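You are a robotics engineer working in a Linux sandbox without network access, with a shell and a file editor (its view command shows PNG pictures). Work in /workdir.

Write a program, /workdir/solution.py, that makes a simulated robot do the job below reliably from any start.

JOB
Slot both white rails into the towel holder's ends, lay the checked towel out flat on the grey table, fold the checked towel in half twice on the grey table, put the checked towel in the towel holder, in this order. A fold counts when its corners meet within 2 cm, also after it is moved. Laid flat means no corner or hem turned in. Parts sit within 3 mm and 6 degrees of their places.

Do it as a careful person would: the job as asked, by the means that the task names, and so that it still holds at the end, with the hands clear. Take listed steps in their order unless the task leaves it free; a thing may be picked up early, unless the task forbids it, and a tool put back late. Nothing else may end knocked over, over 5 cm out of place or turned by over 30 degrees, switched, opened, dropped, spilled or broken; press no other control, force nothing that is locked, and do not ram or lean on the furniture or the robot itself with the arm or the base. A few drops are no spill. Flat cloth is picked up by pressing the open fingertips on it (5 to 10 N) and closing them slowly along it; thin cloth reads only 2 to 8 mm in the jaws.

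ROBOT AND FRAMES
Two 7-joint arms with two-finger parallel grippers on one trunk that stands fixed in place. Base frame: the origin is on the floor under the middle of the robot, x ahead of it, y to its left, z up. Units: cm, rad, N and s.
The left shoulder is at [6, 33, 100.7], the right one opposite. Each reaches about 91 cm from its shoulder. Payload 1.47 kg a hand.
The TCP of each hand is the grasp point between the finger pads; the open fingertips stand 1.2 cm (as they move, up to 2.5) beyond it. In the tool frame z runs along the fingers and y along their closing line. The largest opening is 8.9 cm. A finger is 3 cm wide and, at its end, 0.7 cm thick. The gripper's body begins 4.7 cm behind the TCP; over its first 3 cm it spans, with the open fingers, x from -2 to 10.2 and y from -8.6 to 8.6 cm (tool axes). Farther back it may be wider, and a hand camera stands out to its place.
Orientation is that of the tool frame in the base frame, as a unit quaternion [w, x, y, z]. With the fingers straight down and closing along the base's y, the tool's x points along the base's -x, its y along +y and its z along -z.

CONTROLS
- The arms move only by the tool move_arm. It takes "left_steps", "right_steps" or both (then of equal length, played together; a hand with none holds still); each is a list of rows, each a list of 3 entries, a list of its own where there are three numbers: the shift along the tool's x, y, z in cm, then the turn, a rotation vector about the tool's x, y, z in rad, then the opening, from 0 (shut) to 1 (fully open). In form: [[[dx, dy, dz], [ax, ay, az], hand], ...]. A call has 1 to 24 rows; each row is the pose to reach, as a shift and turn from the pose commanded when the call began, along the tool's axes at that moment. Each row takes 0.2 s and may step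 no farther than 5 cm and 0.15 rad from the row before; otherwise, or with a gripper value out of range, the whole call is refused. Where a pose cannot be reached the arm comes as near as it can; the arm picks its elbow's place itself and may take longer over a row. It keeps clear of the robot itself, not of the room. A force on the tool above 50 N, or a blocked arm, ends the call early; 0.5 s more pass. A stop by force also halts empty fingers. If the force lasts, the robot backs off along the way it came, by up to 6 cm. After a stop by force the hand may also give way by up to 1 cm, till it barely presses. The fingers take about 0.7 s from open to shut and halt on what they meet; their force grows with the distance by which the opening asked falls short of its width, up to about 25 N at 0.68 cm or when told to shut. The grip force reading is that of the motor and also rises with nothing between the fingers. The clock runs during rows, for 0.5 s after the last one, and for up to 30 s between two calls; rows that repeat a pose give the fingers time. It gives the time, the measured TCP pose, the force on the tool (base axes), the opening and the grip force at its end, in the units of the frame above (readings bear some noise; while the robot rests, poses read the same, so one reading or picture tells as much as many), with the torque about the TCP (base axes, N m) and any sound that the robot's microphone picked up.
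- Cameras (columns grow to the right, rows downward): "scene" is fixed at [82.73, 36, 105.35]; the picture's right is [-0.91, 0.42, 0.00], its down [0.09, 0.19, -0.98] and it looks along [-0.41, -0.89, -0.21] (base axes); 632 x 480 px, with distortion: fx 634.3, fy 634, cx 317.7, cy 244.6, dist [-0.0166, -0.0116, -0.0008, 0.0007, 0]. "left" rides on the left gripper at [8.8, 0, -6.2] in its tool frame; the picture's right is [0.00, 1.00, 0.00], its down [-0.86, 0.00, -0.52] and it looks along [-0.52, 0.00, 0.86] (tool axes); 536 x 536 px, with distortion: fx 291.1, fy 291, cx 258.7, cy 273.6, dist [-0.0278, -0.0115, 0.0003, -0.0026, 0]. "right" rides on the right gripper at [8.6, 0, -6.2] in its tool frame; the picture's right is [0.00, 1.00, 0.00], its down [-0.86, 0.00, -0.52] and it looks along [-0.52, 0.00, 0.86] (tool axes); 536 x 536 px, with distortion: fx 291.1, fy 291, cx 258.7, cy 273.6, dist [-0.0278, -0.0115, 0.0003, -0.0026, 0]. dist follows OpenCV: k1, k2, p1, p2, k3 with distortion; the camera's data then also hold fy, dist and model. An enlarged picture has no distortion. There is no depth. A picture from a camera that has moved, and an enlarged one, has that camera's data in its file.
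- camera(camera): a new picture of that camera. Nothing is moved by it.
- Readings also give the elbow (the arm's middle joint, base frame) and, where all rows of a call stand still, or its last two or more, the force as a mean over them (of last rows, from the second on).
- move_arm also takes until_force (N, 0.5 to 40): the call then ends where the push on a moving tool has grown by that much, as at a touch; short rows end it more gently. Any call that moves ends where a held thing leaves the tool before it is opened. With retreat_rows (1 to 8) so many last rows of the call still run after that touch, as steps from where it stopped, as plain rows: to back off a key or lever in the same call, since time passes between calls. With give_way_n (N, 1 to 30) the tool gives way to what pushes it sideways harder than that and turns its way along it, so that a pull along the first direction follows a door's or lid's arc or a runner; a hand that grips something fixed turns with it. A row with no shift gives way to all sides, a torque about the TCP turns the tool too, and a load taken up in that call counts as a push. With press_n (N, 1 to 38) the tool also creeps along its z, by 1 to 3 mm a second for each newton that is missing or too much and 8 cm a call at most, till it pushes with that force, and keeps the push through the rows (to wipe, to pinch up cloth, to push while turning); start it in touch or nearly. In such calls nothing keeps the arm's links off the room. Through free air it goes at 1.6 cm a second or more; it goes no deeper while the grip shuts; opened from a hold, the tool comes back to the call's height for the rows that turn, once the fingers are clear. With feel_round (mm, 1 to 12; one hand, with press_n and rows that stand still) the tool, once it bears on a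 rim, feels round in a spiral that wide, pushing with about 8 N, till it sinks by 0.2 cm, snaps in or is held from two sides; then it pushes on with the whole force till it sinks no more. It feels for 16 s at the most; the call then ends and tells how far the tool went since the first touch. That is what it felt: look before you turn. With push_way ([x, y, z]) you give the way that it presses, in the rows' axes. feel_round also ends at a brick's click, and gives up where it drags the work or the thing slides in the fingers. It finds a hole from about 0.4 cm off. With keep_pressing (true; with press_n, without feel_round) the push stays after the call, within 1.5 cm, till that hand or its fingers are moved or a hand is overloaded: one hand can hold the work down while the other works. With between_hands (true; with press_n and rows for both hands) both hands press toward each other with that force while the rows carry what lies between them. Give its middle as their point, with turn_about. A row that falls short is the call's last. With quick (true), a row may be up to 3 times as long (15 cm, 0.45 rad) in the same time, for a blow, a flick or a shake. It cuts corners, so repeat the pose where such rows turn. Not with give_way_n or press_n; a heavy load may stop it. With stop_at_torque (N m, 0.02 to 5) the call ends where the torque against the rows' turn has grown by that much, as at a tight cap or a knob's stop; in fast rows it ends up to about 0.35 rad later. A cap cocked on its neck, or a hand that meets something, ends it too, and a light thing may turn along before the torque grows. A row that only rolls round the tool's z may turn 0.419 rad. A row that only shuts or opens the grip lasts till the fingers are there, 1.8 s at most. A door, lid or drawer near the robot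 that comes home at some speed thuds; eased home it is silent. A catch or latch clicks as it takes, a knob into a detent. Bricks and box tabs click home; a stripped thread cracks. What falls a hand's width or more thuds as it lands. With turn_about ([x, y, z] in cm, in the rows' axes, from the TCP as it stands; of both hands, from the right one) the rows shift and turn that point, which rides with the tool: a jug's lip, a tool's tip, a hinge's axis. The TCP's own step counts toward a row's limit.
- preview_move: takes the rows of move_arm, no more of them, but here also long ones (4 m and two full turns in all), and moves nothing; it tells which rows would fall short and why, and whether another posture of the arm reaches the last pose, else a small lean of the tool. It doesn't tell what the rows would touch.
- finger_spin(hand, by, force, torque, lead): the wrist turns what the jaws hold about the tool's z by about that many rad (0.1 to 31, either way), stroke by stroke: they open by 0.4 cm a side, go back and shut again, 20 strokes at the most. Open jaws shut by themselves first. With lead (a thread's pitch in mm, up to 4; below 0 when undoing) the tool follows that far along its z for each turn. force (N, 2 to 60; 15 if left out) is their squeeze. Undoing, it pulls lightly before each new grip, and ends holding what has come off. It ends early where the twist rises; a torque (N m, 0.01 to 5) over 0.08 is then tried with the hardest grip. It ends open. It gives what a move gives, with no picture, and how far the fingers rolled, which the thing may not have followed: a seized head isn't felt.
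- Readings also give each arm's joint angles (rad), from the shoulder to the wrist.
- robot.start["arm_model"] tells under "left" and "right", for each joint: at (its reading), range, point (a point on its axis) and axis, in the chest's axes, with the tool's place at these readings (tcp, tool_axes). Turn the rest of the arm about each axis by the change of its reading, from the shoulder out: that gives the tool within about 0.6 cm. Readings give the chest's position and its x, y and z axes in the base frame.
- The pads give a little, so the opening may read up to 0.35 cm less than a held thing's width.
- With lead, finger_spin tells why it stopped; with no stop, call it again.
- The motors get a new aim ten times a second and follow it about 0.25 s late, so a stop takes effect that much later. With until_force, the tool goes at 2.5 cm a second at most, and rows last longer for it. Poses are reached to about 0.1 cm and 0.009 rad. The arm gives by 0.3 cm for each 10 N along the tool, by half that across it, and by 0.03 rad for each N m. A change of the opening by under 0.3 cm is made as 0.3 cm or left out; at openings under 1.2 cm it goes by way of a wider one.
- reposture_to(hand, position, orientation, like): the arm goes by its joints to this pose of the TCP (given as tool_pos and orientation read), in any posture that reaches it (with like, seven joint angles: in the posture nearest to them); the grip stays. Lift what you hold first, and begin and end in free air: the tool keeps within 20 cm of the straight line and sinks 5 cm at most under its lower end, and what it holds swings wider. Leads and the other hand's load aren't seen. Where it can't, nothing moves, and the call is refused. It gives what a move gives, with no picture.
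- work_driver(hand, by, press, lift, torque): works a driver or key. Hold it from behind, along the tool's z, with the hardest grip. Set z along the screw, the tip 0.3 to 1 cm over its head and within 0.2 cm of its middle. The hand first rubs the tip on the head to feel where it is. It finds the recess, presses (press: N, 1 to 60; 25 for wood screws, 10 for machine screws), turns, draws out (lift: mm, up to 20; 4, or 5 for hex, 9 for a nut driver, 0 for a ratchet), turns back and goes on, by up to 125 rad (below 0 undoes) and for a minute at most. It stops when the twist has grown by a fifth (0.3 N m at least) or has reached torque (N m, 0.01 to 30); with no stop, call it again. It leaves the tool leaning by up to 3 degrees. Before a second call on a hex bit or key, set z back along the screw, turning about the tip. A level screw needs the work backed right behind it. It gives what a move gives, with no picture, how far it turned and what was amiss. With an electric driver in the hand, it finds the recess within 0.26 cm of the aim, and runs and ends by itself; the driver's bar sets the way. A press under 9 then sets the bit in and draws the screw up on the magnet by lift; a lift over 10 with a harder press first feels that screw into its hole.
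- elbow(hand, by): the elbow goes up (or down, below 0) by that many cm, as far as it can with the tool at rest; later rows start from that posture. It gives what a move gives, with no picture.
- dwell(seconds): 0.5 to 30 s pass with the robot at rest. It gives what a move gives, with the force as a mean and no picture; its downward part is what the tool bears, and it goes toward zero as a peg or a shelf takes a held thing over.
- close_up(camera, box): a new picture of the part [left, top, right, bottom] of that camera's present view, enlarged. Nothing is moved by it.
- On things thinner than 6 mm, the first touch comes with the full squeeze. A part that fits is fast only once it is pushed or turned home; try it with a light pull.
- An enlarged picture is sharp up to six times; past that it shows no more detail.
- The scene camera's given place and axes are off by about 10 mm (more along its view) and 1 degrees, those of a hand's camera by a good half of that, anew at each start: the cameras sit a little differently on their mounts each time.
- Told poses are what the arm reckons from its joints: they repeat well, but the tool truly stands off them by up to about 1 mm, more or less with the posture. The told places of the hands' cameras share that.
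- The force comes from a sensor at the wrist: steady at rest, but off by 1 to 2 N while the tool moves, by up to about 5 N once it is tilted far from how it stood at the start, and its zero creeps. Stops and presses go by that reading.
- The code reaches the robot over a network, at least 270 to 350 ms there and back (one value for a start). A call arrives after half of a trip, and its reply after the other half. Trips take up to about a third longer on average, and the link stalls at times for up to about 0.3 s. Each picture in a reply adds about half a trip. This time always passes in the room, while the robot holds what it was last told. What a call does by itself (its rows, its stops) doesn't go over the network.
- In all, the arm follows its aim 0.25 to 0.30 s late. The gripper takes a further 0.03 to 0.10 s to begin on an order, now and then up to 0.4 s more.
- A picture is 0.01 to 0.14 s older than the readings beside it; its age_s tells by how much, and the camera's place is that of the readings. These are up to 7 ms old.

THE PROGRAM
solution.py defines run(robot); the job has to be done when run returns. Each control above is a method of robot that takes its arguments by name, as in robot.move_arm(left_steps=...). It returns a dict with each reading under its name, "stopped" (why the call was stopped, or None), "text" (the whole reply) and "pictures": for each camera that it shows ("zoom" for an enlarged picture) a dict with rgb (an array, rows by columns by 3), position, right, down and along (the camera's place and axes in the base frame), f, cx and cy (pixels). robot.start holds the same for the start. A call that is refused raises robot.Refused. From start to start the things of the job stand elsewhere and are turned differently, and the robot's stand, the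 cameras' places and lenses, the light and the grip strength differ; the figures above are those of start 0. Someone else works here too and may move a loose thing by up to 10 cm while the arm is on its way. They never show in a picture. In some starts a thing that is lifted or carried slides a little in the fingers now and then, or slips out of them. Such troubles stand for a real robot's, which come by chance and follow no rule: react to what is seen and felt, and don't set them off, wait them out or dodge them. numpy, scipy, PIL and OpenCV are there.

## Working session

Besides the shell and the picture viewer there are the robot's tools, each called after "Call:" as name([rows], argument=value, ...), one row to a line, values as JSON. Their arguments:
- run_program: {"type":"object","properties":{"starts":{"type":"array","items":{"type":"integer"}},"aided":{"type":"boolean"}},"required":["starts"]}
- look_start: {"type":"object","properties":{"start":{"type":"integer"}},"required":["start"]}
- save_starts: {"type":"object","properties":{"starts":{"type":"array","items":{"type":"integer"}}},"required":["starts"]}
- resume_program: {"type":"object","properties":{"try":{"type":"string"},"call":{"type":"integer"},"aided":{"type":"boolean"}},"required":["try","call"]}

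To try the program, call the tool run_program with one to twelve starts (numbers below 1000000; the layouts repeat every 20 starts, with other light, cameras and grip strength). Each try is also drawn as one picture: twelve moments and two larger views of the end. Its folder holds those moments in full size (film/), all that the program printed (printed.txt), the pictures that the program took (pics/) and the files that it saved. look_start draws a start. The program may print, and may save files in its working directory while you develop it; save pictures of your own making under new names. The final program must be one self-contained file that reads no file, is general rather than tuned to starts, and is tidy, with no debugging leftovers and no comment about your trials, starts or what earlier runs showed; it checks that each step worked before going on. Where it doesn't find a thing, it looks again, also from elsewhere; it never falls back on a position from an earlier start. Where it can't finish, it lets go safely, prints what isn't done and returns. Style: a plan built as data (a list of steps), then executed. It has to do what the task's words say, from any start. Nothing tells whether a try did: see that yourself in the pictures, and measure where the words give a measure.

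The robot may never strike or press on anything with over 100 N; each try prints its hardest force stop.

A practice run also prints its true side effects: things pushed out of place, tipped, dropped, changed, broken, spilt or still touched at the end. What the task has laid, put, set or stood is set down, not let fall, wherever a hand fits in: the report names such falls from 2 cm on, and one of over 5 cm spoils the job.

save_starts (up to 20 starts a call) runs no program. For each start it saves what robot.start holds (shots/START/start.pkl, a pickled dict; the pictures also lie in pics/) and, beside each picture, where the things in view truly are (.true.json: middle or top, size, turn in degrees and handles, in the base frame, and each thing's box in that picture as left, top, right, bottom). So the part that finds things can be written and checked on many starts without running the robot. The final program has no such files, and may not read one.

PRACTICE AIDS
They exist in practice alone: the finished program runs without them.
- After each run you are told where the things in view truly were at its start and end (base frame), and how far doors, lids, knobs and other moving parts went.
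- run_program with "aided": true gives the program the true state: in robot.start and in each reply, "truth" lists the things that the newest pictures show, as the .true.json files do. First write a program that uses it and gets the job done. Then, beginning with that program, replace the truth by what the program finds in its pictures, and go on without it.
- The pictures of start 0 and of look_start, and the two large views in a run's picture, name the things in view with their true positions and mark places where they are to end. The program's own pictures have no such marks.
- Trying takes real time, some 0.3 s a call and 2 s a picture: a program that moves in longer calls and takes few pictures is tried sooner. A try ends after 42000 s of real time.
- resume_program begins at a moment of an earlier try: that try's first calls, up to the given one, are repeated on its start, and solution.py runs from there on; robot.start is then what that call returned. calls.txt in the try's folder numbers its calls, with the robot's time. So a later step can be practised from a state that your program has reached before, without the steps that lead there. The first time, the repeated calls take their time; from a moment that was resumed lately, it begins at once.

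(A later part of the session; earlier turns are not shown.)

View /workdir/tmp/m.png

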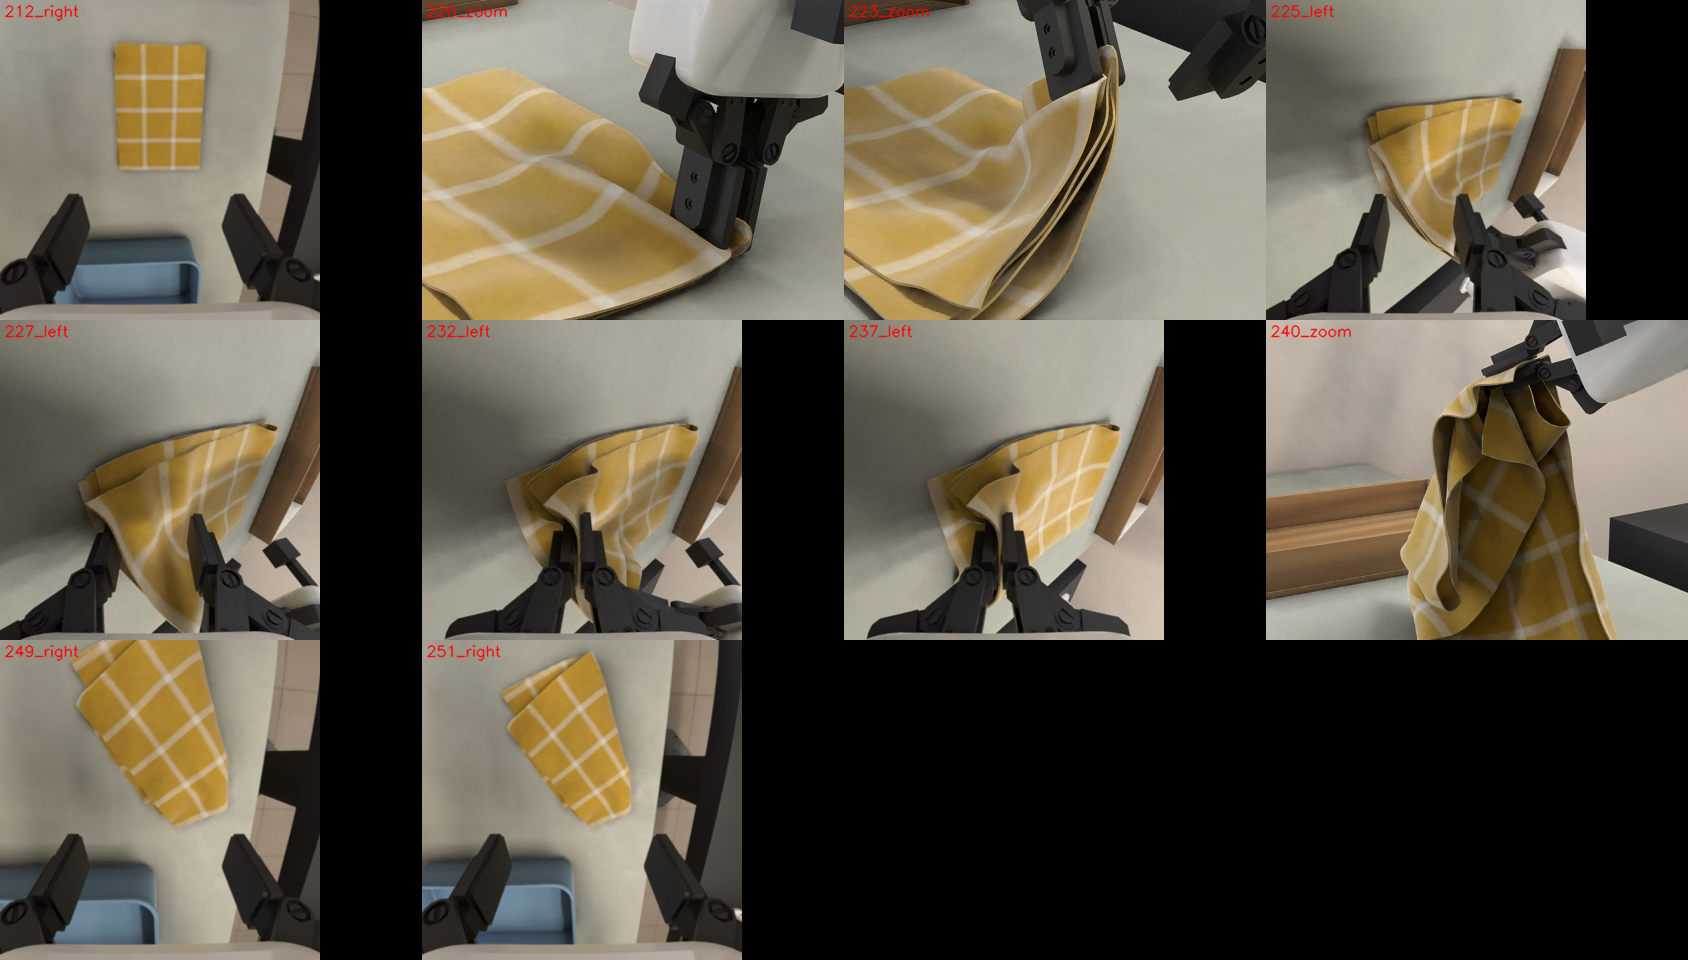

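```bash
cd /workdir; wc -l src/*
```

```text
    76 src/00_head.py
   217 src/10_arms.py
   141 src/20_view.py
   288 src/30_holder.py
   299 src/40_rails.py
   243 src/50_cloth.py
   411 src/60_towel.py
   204 src/70_folds.py
    92 src/90_plan.py
  1971 total
```

```bash
cd /workdir; cat src/70_folds.py
```

```text
# ---------------------------------------------------------------- folding and stowing the towel

CREASE_GAP, CREASE_INSET = 4.8, 1.8
RIDGE_LIFT = 4.0
TWO_LAYERS, FOUR_LAYERS = 0.4, 0.44
SCOOP_DEPTH, SCOOP_OUTSIDE, PACKET_THICKNESS = 4.4, 1.5, 0.3
BRUSH, LOW_LEAN, STOW_LEAN = 11.0, 0.75, 0.35
TRY = {"aside": 0.0, "gap": 4.8, "stow_lean": 1.15, "fling": 0}


@dataclass
class Fold:
    """How a fold is made: the hands pinch the crease at both ends, lift it and lay it down toward the robot.

    turn is the hands' yaw against the way ahead, and landing tells what the place needs where the towel is laid.
    lean is how far the hands lie back as the towel first touches: the less it bends there, the less its layers shift.
    """
    turn: float
    lean: float
    landing: Needs


FIRST_FOLD = Fold(PI / 2, 0.6, Needs(
    (0.5, 1.1),
    (("anything", 3.5, (12, 15, 17, 17)), ("low things", 2, (18, 0, 18, 17)), ("tall things", 2, (22, 20, 25, 17))),
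    ((SHOULDER["left"], (10, 0), 40, 67), (SHOULDER["right"], (-10, 0), 34, 67), (SHOULDER["right"], (-19, 15), 28, 99),
     (np.zeros(2), (-19, 15), 28, 99), (SHOULDER["left"], (23, 15), 40, 78), (SHOULDER["right"], (23, -15), 40, 78))))
SECOND_FOLD = Fold(3 * PI / 2, 1.4, Needs(
    (-0.35, 0.1),
    (("anything", 5, (9, 15, 14, 12)), ("low things", 2, (20, 0, 13, 13)), ("tall things", 2, (22, 9, 13, 21))),
    ((SHOULDER["left"], (20, 10), 40, 77), (SHOULDER["right"], (20, -10), 40, 77), (SHOULDER["left"], (-8, 10), 50, 99),
     (SHOULDER["right"], (-8, -10), 45, 99), (np.zeros(2), (-8, 0), 46, 99))))


class Folder(TowelHands):
    """Folds the flat towel twice and carries it to the holder."""

    def __init__(self, arms, spreader, work):
        super().__init__(arms)
        self.spreader, self.work = spreader, work
        self.landing = self.crease = self.half = self.flap = self.way = None

    def find_crease(self, fold):
        """Finds the line that halves the towel's long sides; gives where the hands are to pinch it, along those sides."""
        corners = self.spreader.cloth.quadrangle()[0]
        ends, sides = (corners[[0, 2]] + corners[[1, 3]]) / 2, corners[[0, 3]] - corners[[1, 2]]
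        self.crease = Spot(ends.mean(0), nearest_turn(angle_of(ends[1] - ends[0]) - PI / 2, 0))
        self.half = np.linalg.norm(ends[1] - ends[0]) / 2 - CREASE_INSET
        self.flap = np.linalg.norm(sides, axis=1).mean() / 2
        self.turns = dict.fromkeys(HANDS, fold.turn + nearest_turn(angle_of(sides.sum(0)) - self.crease.angle, 0))
        log("crease", self.crease.centre, math.degrees(self.crease.angle), "skew", 1000 * (self.turns["left"] - fold.turn))
        self.arms.go(self.pair(self.crease, self.half + 4, 21, gap=CREASE_GAP))
        return {hand: (self.crease.at(0, SIDE[hand] * self.half), self.crease.angle + self.turns[hand]) for hand in HANDS}

    def pinch_single(self):
        self.pinch(self.find_crease(FIRST_FOLD), CREASE_GAP)
        truth('scene')

    def pinch_double(self):
        """Raises a ridge in both layers from the edge where they are joined, and then pinches it at the hems."""
        places = self.find_crease(SECOND_FOLD)
        self.pinch({"right": places["right"]}, CREASE_GAP)
        span = 2 * self.half - 3
        lifted = self.crease.at(0, span - math.sqrt(span**2 - RIDGE_LIFT**2) - self.half)
        self.move({"right": fingertips_at("right", at_height(lifted, TABLE_Z + 0.3 + RIDGE_LIFT), places["right"][1], 0.0)}, step=1.4)
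        for wider in (0.0, 0.9, 2.0):
            with contextlib.suppress(Missed):
                self.pinch({"left": places["left"]}, TRY["gap"] + wider, TWO_LAYERS)
                truth('scene')
                return
            truth('scene')
        raise Trouble("the jaws do not catch the lower layer")

    def fold_path(self, landing, lean):
        """The legs that carry the hanging towel to a landing, those that brush it down there, and those of a jerk.

        The jerk takes up the slack that friction would leave in the outer layers.
        """
        crease, drop, low = self.crease, self.flap - 1.2, min(lean, LOW_LEAN)
        end = landing.moved(-drop / 2)
        start = end.moved(drop + BRUSH + 3)
        carry = [self.pair(Spot(crease.centre + share * (start.centre - crease.centre), crease.angle + share * (start.angle - crease.angle)),
                           self.half, drop + 4, share**2 * lean) for share in np.linspace(0, 1, 5)]
        brush = ((drop + BRUSH + 2, drop + 1.2, lean), (drop + 2, drop - 3.5, lean), (9, 3.5, (lean + low) / 2), (7.5, 1.5, low), (13, 3, low))
        jerk = ((3.5, 2, low), (1.5, 1.2, low), (0.5, 1, low), (0, 0.8, low))
        if TRY["fling"]:
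            brush, jerk = brush[:1], ((drop + 2, drop - 5, lean), (9.5, 4, (lean + low) / 2), (7.5, 1.5, low), (7.5, 1.5, low), (10, 2.3, low), (13, 3, low), (13, 3, low)) + jerk
        return carry, *([self.pair(end.moved(ahead), self.half, height, leant) for ahead, height, leant in part] for part in (brush, jerk))

    def fold(self, fold):
        """Lifts the pinched crease and lays the towel down at the best place that the arms can follow it to."""
        landings = list(self.spreader.table.spots(*fold.landing))
        ways = [(landings[k], fold.lean * (1 - 0.15 * less)) for k, less in
                sorted(itertools.product(range(len(landings)), range(4)), key=lambda way: way[0] + 5 * way[1])]
        self.landing, lean = next((way for way in ways if self.arms.can_go(*sum(self.fold_path(*way), []))), (landings[0], 0.3))
        log("landing", self.landing.centre, math.degrees(self.landing.angle), lean)
        carry, brush, jerk = self.fold_path(self.landing, lean)
        self.move(carry[0], step=2.5)
        truth('scene')
        self.move(*carry[1:], step=2, rest=3)
        truth('scene')
        self.move(*brush, step=2)
        truth('scene')
        self.arms.step_through(jerk, quick=True)
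        truth('scene')
        self.leave(HANDS)
        self.spreader.where = self.landing.centre

    def leave(self, hands, gap=1.5):
        """Lets go of a folded edge, and takes the hands straight up from it."""
        arms = self.arms
        self.withdraw(hands, gap)
        with contextlib.suppress(OutOfReach):
            arms.go({hand: fingertips_at(hand, at_height(arms.fingertips(hand), HOVER_Z + 8), arms.here(hand).yaw, gap) for hand in hands})

    def check(self, length, width, z):
        cloth = self.spreader.observe(36, z)
        corners, stray = cloth.quadrangle()
        sides = np.linalg.norm(corners - np.roll(corners, -1, 0), axis=1)
        box = cloth.chart.box_round(cloth.mask)
        log("folded", sides, stray, box[2:], corners.ravel())
        truth()
        if stray > 3 or box[2] > length + 4 or box[3] > width + 3:
            raise Trouble("the towel's corners do not meet")

    def closed_edge(self):
        """The middle of the folded towel's edge where all layers are joined, facing inward, and its length from there."""
        corners = self.spreader.cloth.quadrangle()[0]
        ends = sorted((corners[[1, 3]] + corners[[2, 0]]) / 2, key=lambda end: self.landing.locate(end)[1])
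        return Spot(ends[0], angle_of(ends[1] - ends[0])).moved(0, TRY["aside"]), np.linalg.norm(ends[1] - ends[0])

    def stow_path(self, turn, angle, lean):
        """The legs that lift the folded towel and carry it past the holder, and those that draw it in over a rail.

        It is to point this way there. The hand lies back by lean, so that all layers drape over the fingers alike.
        """
        edge, length = self.closed_edge()
        drop, low = length - SCOOP_DEPTH, min(lean, STOW_LEAN)
        middle = Spot(self.work.holder.centre[:2], angle).moved(0, TRY["aside"])
        rim, end = middle.moved(SLOT_OFFSET), middle.moved(SCOOP_DEPTH - length / 2 - 0.7)
        first, last = edge.moved(length - 4), rim.moved(5)

        def at(spot, z, leant):
            return {"right": fingertips_at("right", at_height(spot.centre, z), spot.angle + turn, 0.0, leant * heading(spot.angle))}

        swing = nearest_turn(last.angle + turn, easy_yaw("right", last.centre), 2 * PI) - nearest_turn(first.angle + turn, easy_yaw("right", first.centre), 2 * PI)
        carry = [at(Spot(first.centre + share * (last.centre - first.centre), first.angle + share * swing), RIM_Z + drop + 4, lean)
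                 for share in np.linspace(0, 1, 7)]
        return ([at(edge.moved(SCOOP_DEPTH + 0.5), TABLE_Z + 4, 0.6 * lean), at(edge.moved(SCOOP_DEPTH + 3), TABLE_Z + 9, lean)] + carry,
                [at(last, RIM_Z + drop - 3, lean), at(rim.moved(-0.33 * drop), RIM_Z + 0.73 * drop, lean),
                 at(rim.moved(-0.65 * drop), RIM_Z + 0.45 * drop, (2 * lean + low) / 3), at(end.moved(4), FLOOR_Z + 3.5, low + 0.15),
                 at(end.moved(2), FLOOR_Z + 1.6, low), at(end, FLOOR_Z + 1.0, low)])

    def choose_stow(self):
        """The hand's yaw against the towel's length, the way the towel is to point in the holder, and the hand's lean."""
        edge, ways = self.closed_edge()[0], []
        for turn, half_turns, lean in itertools.product((PI / 2, -PI / 2), (0, 1), (TRY["stow_lean"],)):
            way = turn, self.work.holder.angle + half_turns * PI, lean
            aims = [leg["right"] for part in self.stow_path(*way) for leg in part]
            twist = max(abs(nearest_turn(aim.yaw - easy_yaw("right", aim.pos), 0, 2 * PI)) for aim in aims)
            spans = [np.linalg.norm((aim.pos - WRIST_BACK * orientation(aim.yaw, aim.lean)[:, 2] - SHOULDER["right"])[:2]) for aim in aims]
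            tight = 1 - self.spreader.table.room(Spot(edge.centre, edge.angle + turn).border(10.5, 4, 9, 9), "tall things").min()
            ways.append((twist**2 + 20 * max(twist - 2.3, 0) + excess(np.array(spans), 28, 62).max()**2 / 30 + 3 * max(tight, 0), way))
        log("stow ways", [(cost, *way) for cost, way in ways])
        return min(ways)[1]

    def scoop(self, turn):
        """Gathers all layers at the closed edge into the right hand: one finger pins them, the other comes from outside."""
        arms, wide, edge = self.arms, SCOOP_DEPTH + SCOOP_OUTSIDE, self.closed_edge()[0]

        def pose(gap, z):
            """The hand tilts so that the outer finger is on the table while the inner one is on the cloth."""
            thickness = np.interp(gap, [2, wide - 1.5], [PACKET_THICKNESS + 0.15, PACKET_THICKNESS])
            return fingertips_at("right", at_height(edge.at(SCOOP_DEPTH - gap / 2), z), edge.angle + turn, gap,
                                 math.asin(thickness / (gap + FINGER_THICKNESS)) * heading(edge.angle))

        arms.go({"right": pose(wide, HOVER_Z)}, rest=1)
        arms.go({"right": pose(wide, TABLE_Z + 0.4)}, step=1.2)
        aims = [pose(gap, TABLE_Z) for gap in [wide] * 4 + [*np.linspace(wide, 1.3, 13)[1:]]]
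        arms.step_through([{"right": aim} for aim in aims], press_n=PRESS)
        log("scooping", arms.fingertips("right"), arms.width("right"), arms.force("right"), arms.here("right").lean)
        self.work_jaws(["right"], [0.0], press_n=PRESS)
        log("scoop", arms.fingertips("right"), arms.width("right"))
        truth('scene')
        if arms.width("right") < FOUR_LAYERS:
            self.leave(["right"], 2.5)
            raise Missed("the jaws did not catch all layers of the folded towel")
        arms.holding.add("right")

    def take_packet(self):
        self.way = self.choose_stow()
        self.scoop(self.way[0])

    def stow(self):
        carry, drape = self.stow_path(*self.way)
        self.move(*carry, step=2.5, rest=3)
        truth('scene')
        self.move(*drape, step=2)
        truth('scene')
        log("stow force", self.arms.force("right"))
        self.leave(["right"], 2.5)
        self.spreader.where = self.work.holder.centre[:2]
```

```bash
cd /workdir; cat src/00_head.py src/10_arms.py src/90_plan.py
```

```text
"""Slot two rails into a towel holder, spread a towel, fold it twice and lay it in the holder.

Lengths are in cm, angles in rad, forces in N; places are in the robot's base frame.
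"""
import collections
import contextlib
import itertools
import math
from dataclasses import dataclass, replace
from functools import partial
from typing import Callable

import cv2
import numpy as np
from scipy import ndimage, optimize
from scipy.spatial.transform import Rotation

PI = math.pi
HANDS = ("left", "right")
TABLE_Z = 74.0


class Trouble(Exception):
    """A step did not go as planned."""


class Slipped(Trouble):
    """A hand has lost what it held."""


class Missed(Trouble):
    """The jaws have shut without what they were to take."""


class OutOfReach(Trouble):
    """An arm has stopped short of its pose."""


def unit(v):
    v = np.asarray(v, float)
    return v / np.linalg.norm(v)


def heading(angle):
    return np.array([math.cos(angle), math.sin(angle)])


def angle_of(v):
    return math.atan2(v[1], v[0])


def left_of(v):
    return np.array([-v[1], v[0]])


def at_height(xy, z):
    xy = np.asarray(xy, float)[..., :2]
    return np.concatenate([xy, np.full(xy.shape[:-1] + (1,), float(z))], axis=-1)


def nearest_turn(angle, near, period=PI):
    """The angle, give or take whole periods, that lies closest to near."""
    return angle + period * round((near - angle) / period)


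def excess(value, least, most):
    """How far a value lies outside a range."""
    return abs(value - np.clip(value, least, most))


def rectangle(centre, angle, length, width):
    along = heading(angle)
    signs = np.array([[1, 1], [-1, 1], [-1, -1], [1, -1]]) / 2
    return np.asarray(centre)[:2] + signs[:, :1] * length * along + signs[:, 1:] * width * left_of(along)


# ---------------------------------------------------------------- arms

SHOULDER = {"left": np.array([6.0, 33.0, 100.7]), "right": np.array([6.0, -33.0, 100.7])}
WRIST_BACK, WRIST_ASIDE, WRIST_RANGE = 24.68, 7.6, 63.8
FULL_GAP, FINGER_WIDTH, FINGER_THICKNESS = 8.89, 3.0, 0.7
ROWS_PER_CALL = 24
ROW_TURN = 0.135


def orientation(yaw, lean=(0.0, 0.0)):
    """Tool axes with the fingers down, turned by yaw and then leant toward the given (x, y).

    At yaw 0 the jaws close along y and the camera is on the robot's side.
    """
    tip = Rotation.from_rotvec([lean[1], -lean[0], 0.0])
    return (tip * Rotation.from_euler("z", yaw)).as_matrix() @ np.diag([-1.0, 1.0, -1.0])


def outward(hand, pos):
    return unit(np.asarray(pos)[:2] - SHOULDER[hand][:2])


def easy_yaw(hand, pos):
    """The yaw in the middle of the wrist's range."""
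    return angle_of(outward(hand, pos)) + PI


def closing_yaw(hand, pos, line):
    """The easier of the two yaws that close the jaws along this line."""
    return nearest_turn(angle_of(line) - PI / 2, easy_yaw(hand, pos))


def stretch(hand, pos, axes):
    """How far the wrist is from the shoulder in this pose."""
    span = np.asarray(pos) - WRIST_BACK * axes[:, 2] - SHOULDER[hand]
    along = span @ axes[:, 2]
    return math.hypot(along, math.sqrt(max(span @ span - along**2, 0.0)) - WRIST_ASIDE)


def lean_to_reach(hand, pos, lean=(0.0, 0.0), way=None, limit=WRIST_RANGE):
    """The given lean, with as little added along way (default: outward) as brings pos into reach."""
    out = outward(hand, pos)
    way = out if way is None else unit(way) * math.copysign(1.0, np.dot(way, out))
    lean = np.asarray(lean, float)
    amounts = np.arange(0.0, 1.8, 0.01)
    spans = []
    for amount in amounts:
        spans.append(stretch(hand, pos, orientation(0.0, lean + amount * way)))
        if spans[-1] <= limit:
            break
    return lean + amounts[int(np.argmin(spans))] * way


def tip_length(gap):
    """How far the fingertips stand beyond the TCP at this opening."""
    return 2.5 - 0.0155 * gap**2


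@dataclass
class Aim:
    """Where a hand is to go. A yaw or gap of None stays as it is."""
    pos: np.ndarray
    yaw: float = None
    gap: float = None
    lean: tuple = (0.0, 0.0)

    @classmethod
    def of(cls, pos, axes):
        fingers = axes[:, 2]
        sideways = np.linalg.norm(fingers[:2])
        lean = fingers[:2] * math.atan2(sideways, -fingers[2]) / max(sideways, 1e-9)
        turn = orientation(0.0, lean).T @ axes
        return cls(pos, -math.atan2(turn[1, 0], turn[0, 0]), None, lean)


def fingertips_at(hand, point, yaw, gap=None, lean=(0.0, 0.0)):
    """The pose that has the fingertips over this point, with their lowest edge at its height.

    Near the table the hand leans for reach across its closing line, so that both fingers stay level.
    """
    pos, length = np.asarray(point, float) + [0, 0, 2.5], tip_length(gap or 0.0)
    half_size = np.array([FINGER_WIDTH / 2, (gap or 0.0) / 2 + FINGER_THICKNESS])
    low = point[2] < TABLE_Z + 10 and abs(heading(yaw) @ outward(hand, pos)) > 0.5
    for _ in range(3):
        full_lean = lean_to_reach(hand, pos, lean, heading(yaw) if low else None)
        axes = orientation(yaw, full_lean)
        pos = point - length * axes[:, 2] + [0, 0, half_size @ abs(axes[2, :2])]
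    return Aim(pos, yaw, gap, full_lean)


PARKED = {"left": Aim(np.array([28.0, 38.0, 108.0]), PI, FULL_GAP),
          "right": Aim(np.array([21.0, -66.0, 108.0]), PI, FULL_GAP)}


class Arms:
    """Moves the hands along straight legs and keeps their latest readings."""

    def __init__(self, robot):
        self.robot = robot
        self.readings = dict(robot.start)
        self.gap = {hand: self.width(hand) for hand in HANDS}
        self.holding = set()

    def call(self, control, **arguments):
        try:
            reply = getattr(self.robot, control)(**arguments)
        except self.robot.Refused as refusal:
            raise Trouble(f"{control} was refused: {refusal}") from refusal
        if control != "preview_move":
            self.readings.update(reply)
        return reply

    def pos(self, hand):
        return np.array(self.readings[hand + "_tool_pos"], float)

    def axes(self, hand):
        w, x, y, z = self.readings[hand + "_orientation"]
        return Rotation.from_quat([x, y, z, w]).as_matrix()

    def width(self, hand):
        return self.readings[hand + "_gripper_width"]

    def force(self, hand):
        return np.array(self.readings[hand + "_wrist_force"], float)

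    def here(self, hand):
        """The present pose as an Aim."""
        aim = Aim.of(self.pos(hand), self.axes(hand))
        roll = self.readings[hand + "_joint angles"][6] * (1 if hand == "left" else -1)
        return replace(aim, yaw=nearest_turn(aim.yaw, easy_yaw(hand, aim.pos) + roll, 2 * PI), gap=self.gap[hand])

    def _frames(self, legs, step):
        """Poses, one for each row, that lead through the legs; a leg maps hands to Aims."""
        last = {hand: self.here(hand) for leg in legs for hand in leg}
        frames = []
        for leg in legs:
            goal = dict(last)
            for hand, aim in leg.items():
                pos = np.asarray(aim.pos, float)
                yaw = last[hand].yaw if aim.yaw is None else aim.yaw
                goal[hand] = Aim(pos, nearest_turn(yaw, easy_yaw(hand, pos), 2 * PI),
                                 last[hand].gap if aim.gap is None else aim.gap, lean_to_reach(hand, pos, aim.lean))
            count = max(max(np.linalg.norm(goal[hand].pos - last[hand].pos) / step,
                            math.hypot(goal[hand].yaw - last[hand].yaw,
                                       np.linalg.norm(goal[hand].lean - last[hand].lean)) / ROW_TURN, 1)
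                        for hand in goal)
            while True:
                part = [{hand: self._between(hand, last[hand], goal[hand], share) for hand in goal}
                        for share in np.linspace(0, 1, math.ceil(count) + 1)]
                turns = [Rotation.from_matrix(a[hand][1].T @ b[hand][1]).magnitude()
                         for a, b in zip(part, part[1:]) for hand in goal]
                if max(turns) <= ROW_TURN or count > 150:
                    break
                count *= 1.15
            frames += part[1:]
            last = goal
        return frames

    @staticmethod
    def _between(hand, start, end, share):
        pos = start.pos + share * (end.pos - start.pos)
        lean = lean_to_reach(hand, pos, start.lean + share * (end.lean - start.lean), limit=WRIST_RANGE + 0.7)
        return pos, orientation(start.yaw + share * (end.yaw - start.yaw), lean), end.gap

    def _rows(self, frames):
        rows = {}
        for hand in frames[0]:
            pos, axes = self.pos(hand), self.axes(hand)
            rows[hand + "_steps"] = [
                [(axes.T @ (p - pos)).tolist(), Rotation.from_matrix(axes.T @ r).as_rotvec().tolist(),
                 float(np.clip(gap / FULL_GAP, 0, 1))] for p, r, gap in (frame[hand] for frame in frames)]
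        return rows

    def play(self, frames, **options):
        """Runs the frames. True if they all ran, False if a touch that was asked for ended them."""
        while frames:
            part, frames = frames[:ROWS_PER_CALL], frames[ROWS_PER_CALL:]
            reply = self.call("move_arm", **self._rows(part), **options)
            self.gap.update({hand: frame[2] for hand, frame in part[-1].items()})
            stopped = reply["stopped"]
            if stopped and "left the tool" in stopped:
                if any(f"{hand} hand" in stopped for hand in self.holding):
                    raise Slipped(stopped)
                away = [sum(np.linalg.norm(f[hand][0] - self.pos(hand)) +
                            10 * np.linalg.norm(f[hand][1] - self.axes(hand)) for hand in f) for f in part]
                frames = part[int(np.argmin(away)):] + frames
            elif stopped and "until_force" in options and "limit" not in stopped:
                return False
            elif stopped:
                raise Trouble(stopped)
            elif "out of reach" in reply["text"]:
                if any(np.linalg.norm(f[0] - self.pos(hand)) > 1.0 for hand, f in part[-1].items()):
                    raise OutOfReach(next(line for line in reply["text"].splitlines() if "out of reach" in line))
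        return True

    def go(self, *legs, step=4.5, rest=0, **options):
        """Moves through the legs, at most step a row, then rests for so many rows."""
        frames = self._frames(legs, step)
        return self.play(frames + frames[-1:] * rest, **options)

    def step_through(self, legs, **options):
        """Moves through the legs with one row for each."""
        self.play([{hand: (aim.pos, orientation(aim.yaw, aim.lean), aim.gap) for hand, aim in leg.items()} for leg in legs], **options)

    def can_go(self, *legs):
        frames = self._frames(legs, 4.5)
        keep = np.unique(np.linspace(0, len(frames) - 1, ROWS_PER_CALL).round().astype(int))
        return "every row is in reach" in self.call("preview_move", **self._rows([frames[i] for i in keep]))

    def shifted(self, hand, shift, gap=None):
        here = self.here(hand)
        return replace(here, pos=here.pos + shift, gap=gap)

    def fingertips(self, hand):
        return self.pos(hand) + tip_length(self.width(hand)) * self.axes(hand)[:, 2]


# ---------------------------------------------------------------- the plan

@dataclass
class Step:
    """act raises Trouble unless it has worked. The hands are then freed, and it or an earlier step is done again."""
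    name: str
    act: Callable
    free_hands: Callable
    back_to: str = None
    tries: int = 4


def park(arms):
    """Opens both hands, lifts them and takes them away from the work."""
    arms.holding.clear()
    for hand in HANDS:
        arms.go({hand: arms.shifted(hand, 0, FULL_GAP)},
                {hand: arms.shifted(hand, np.array([0, 0, max(0.0, PARKED[hand].pos[2] - arms.pos(hand)[2])]))})
    with contextlib.suppress(OutOfReach):
        arms.go(PARKED)
    for hand in HANDS:
        x, y, z, w = Rotation.from_matrix(orientation(PARKED[hand].yaw)).as_quat()
        with contextlib.suppress(Trouble):
            arms.call("reposture_to", hand=hand, position=PARKED[hand].pos.tolist(), orientation=[w, x, y, z],
                      like=list(arms.robot.start[hand + "_joint angles"]))


def make_plan(arms):
    eye = Eye(arms)
    work, spreader = HolderWork(arms, eye), Spreader(arms, eye)
    folder = Folder(arms, spreader, work)
    clear, put_down = partial(park, arms), spreader.put_down
    log(keep(arms, eye, work, spreader, folder))
    rails, hang, flat = "find the rails", "take the towel by a corner", "lay the towel flat"
    check_half, check_quarter = "see that the first fold meets", "see that the second fold meets"
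    half, quarter = (TOWEL_WIDTH, TOWEL_LENGTH / 2), (TOWEL_LENGTH / 2, TOWEL_WIDTH / 2)
    return [
        Step("take the hands aside", partial(arms.go, PARKED), clear),
        Step("calibrate the camera", work.calibrate, clear),
        Step(rails, work.inspect, clear),
        Step("slot the first rail", partial(work.fill, 1), clear, rails, 8),
        Step("slot the second rail", partial(work.fill, 2), clear, rails, 8),
        Step("find room on the table", lambda: spreader.survey(work.holder), clear),
        Step(hang, spreader.take_corner, put_down, hang, 8),
        Step("take the opposite corner", spreader.take_diagonal, put_down, hang, 6),
        Step("take it by a hem", spreader.take_hem, put_down, hang, 6),
        Step("lay it down by that hem", spreader.lay_back, put_down, hang, 6),
        Step(flat, spreader.lay_flat, put_down, hang, 6),
        Step("pinch its middle", folder.pinch_single, clear, flat),
        Step("fold it in half", partial(folder.fold, FIRST_FOLD), put_down, hang),
        Step(check_half, partial(folder.check, *half, TABLE_Z + 0.4), clear, hang),
        Step("pinch its new middle", folder.pinch_double, put_down, hang),
        Step("fold it in half again", partial(folder.fold, SECOND_FOLD), put_down, hang),
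        Step("look at the holder again", work.confirm, clear, rails),
        Step(check_quarter, partial(folder.check, *quarter, TABLE_Z + 0.8), clear, hang),
        Step("take up the folded towel", folder.take_packet, clear, check_quarter),
        Step("lay it in the holder", folder.stow, put_down, hang),
        Step("see that it lies folded in the holder", partial(folder.check, *quarter, FLOOR_Z + 0.8), clear, hang),
        Step("take the hands clear", clear, clear),
    ]


def execute(plan):
    """Works through the plan; gives the steps that are left undone."""
    names, failures, index = [step.name for step in plan], collections.Counter(), 0
    while index < len(plan):
        step = plan[index]
        try:
            log(begin(step))
            step.act()
            index += 1
        except Trouble as trouble:
            print(f"Could not {step.name}: {trouble}.")
            log("TROUBLE", repr(trouble))
            with contextlib.suppress(Trouble):
                step.free_hands()
            failures[step.name] += 1
            if failures[step.name] == step.tries:
                break
            index = names.index(step.back_to or step.name)
    return plan[index:]


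def run(robot):
    arms = Arms(robot)
    undone = execute(make_plan(arms))
    if undone:
        with contextlib.suppress(Trouble):
            park(arms)
        print("Not done: " + "; ".join(step.name for step in undone) + ".")
    else:
        print("The rails are slotted, and the folded towel is in the holder.")
```

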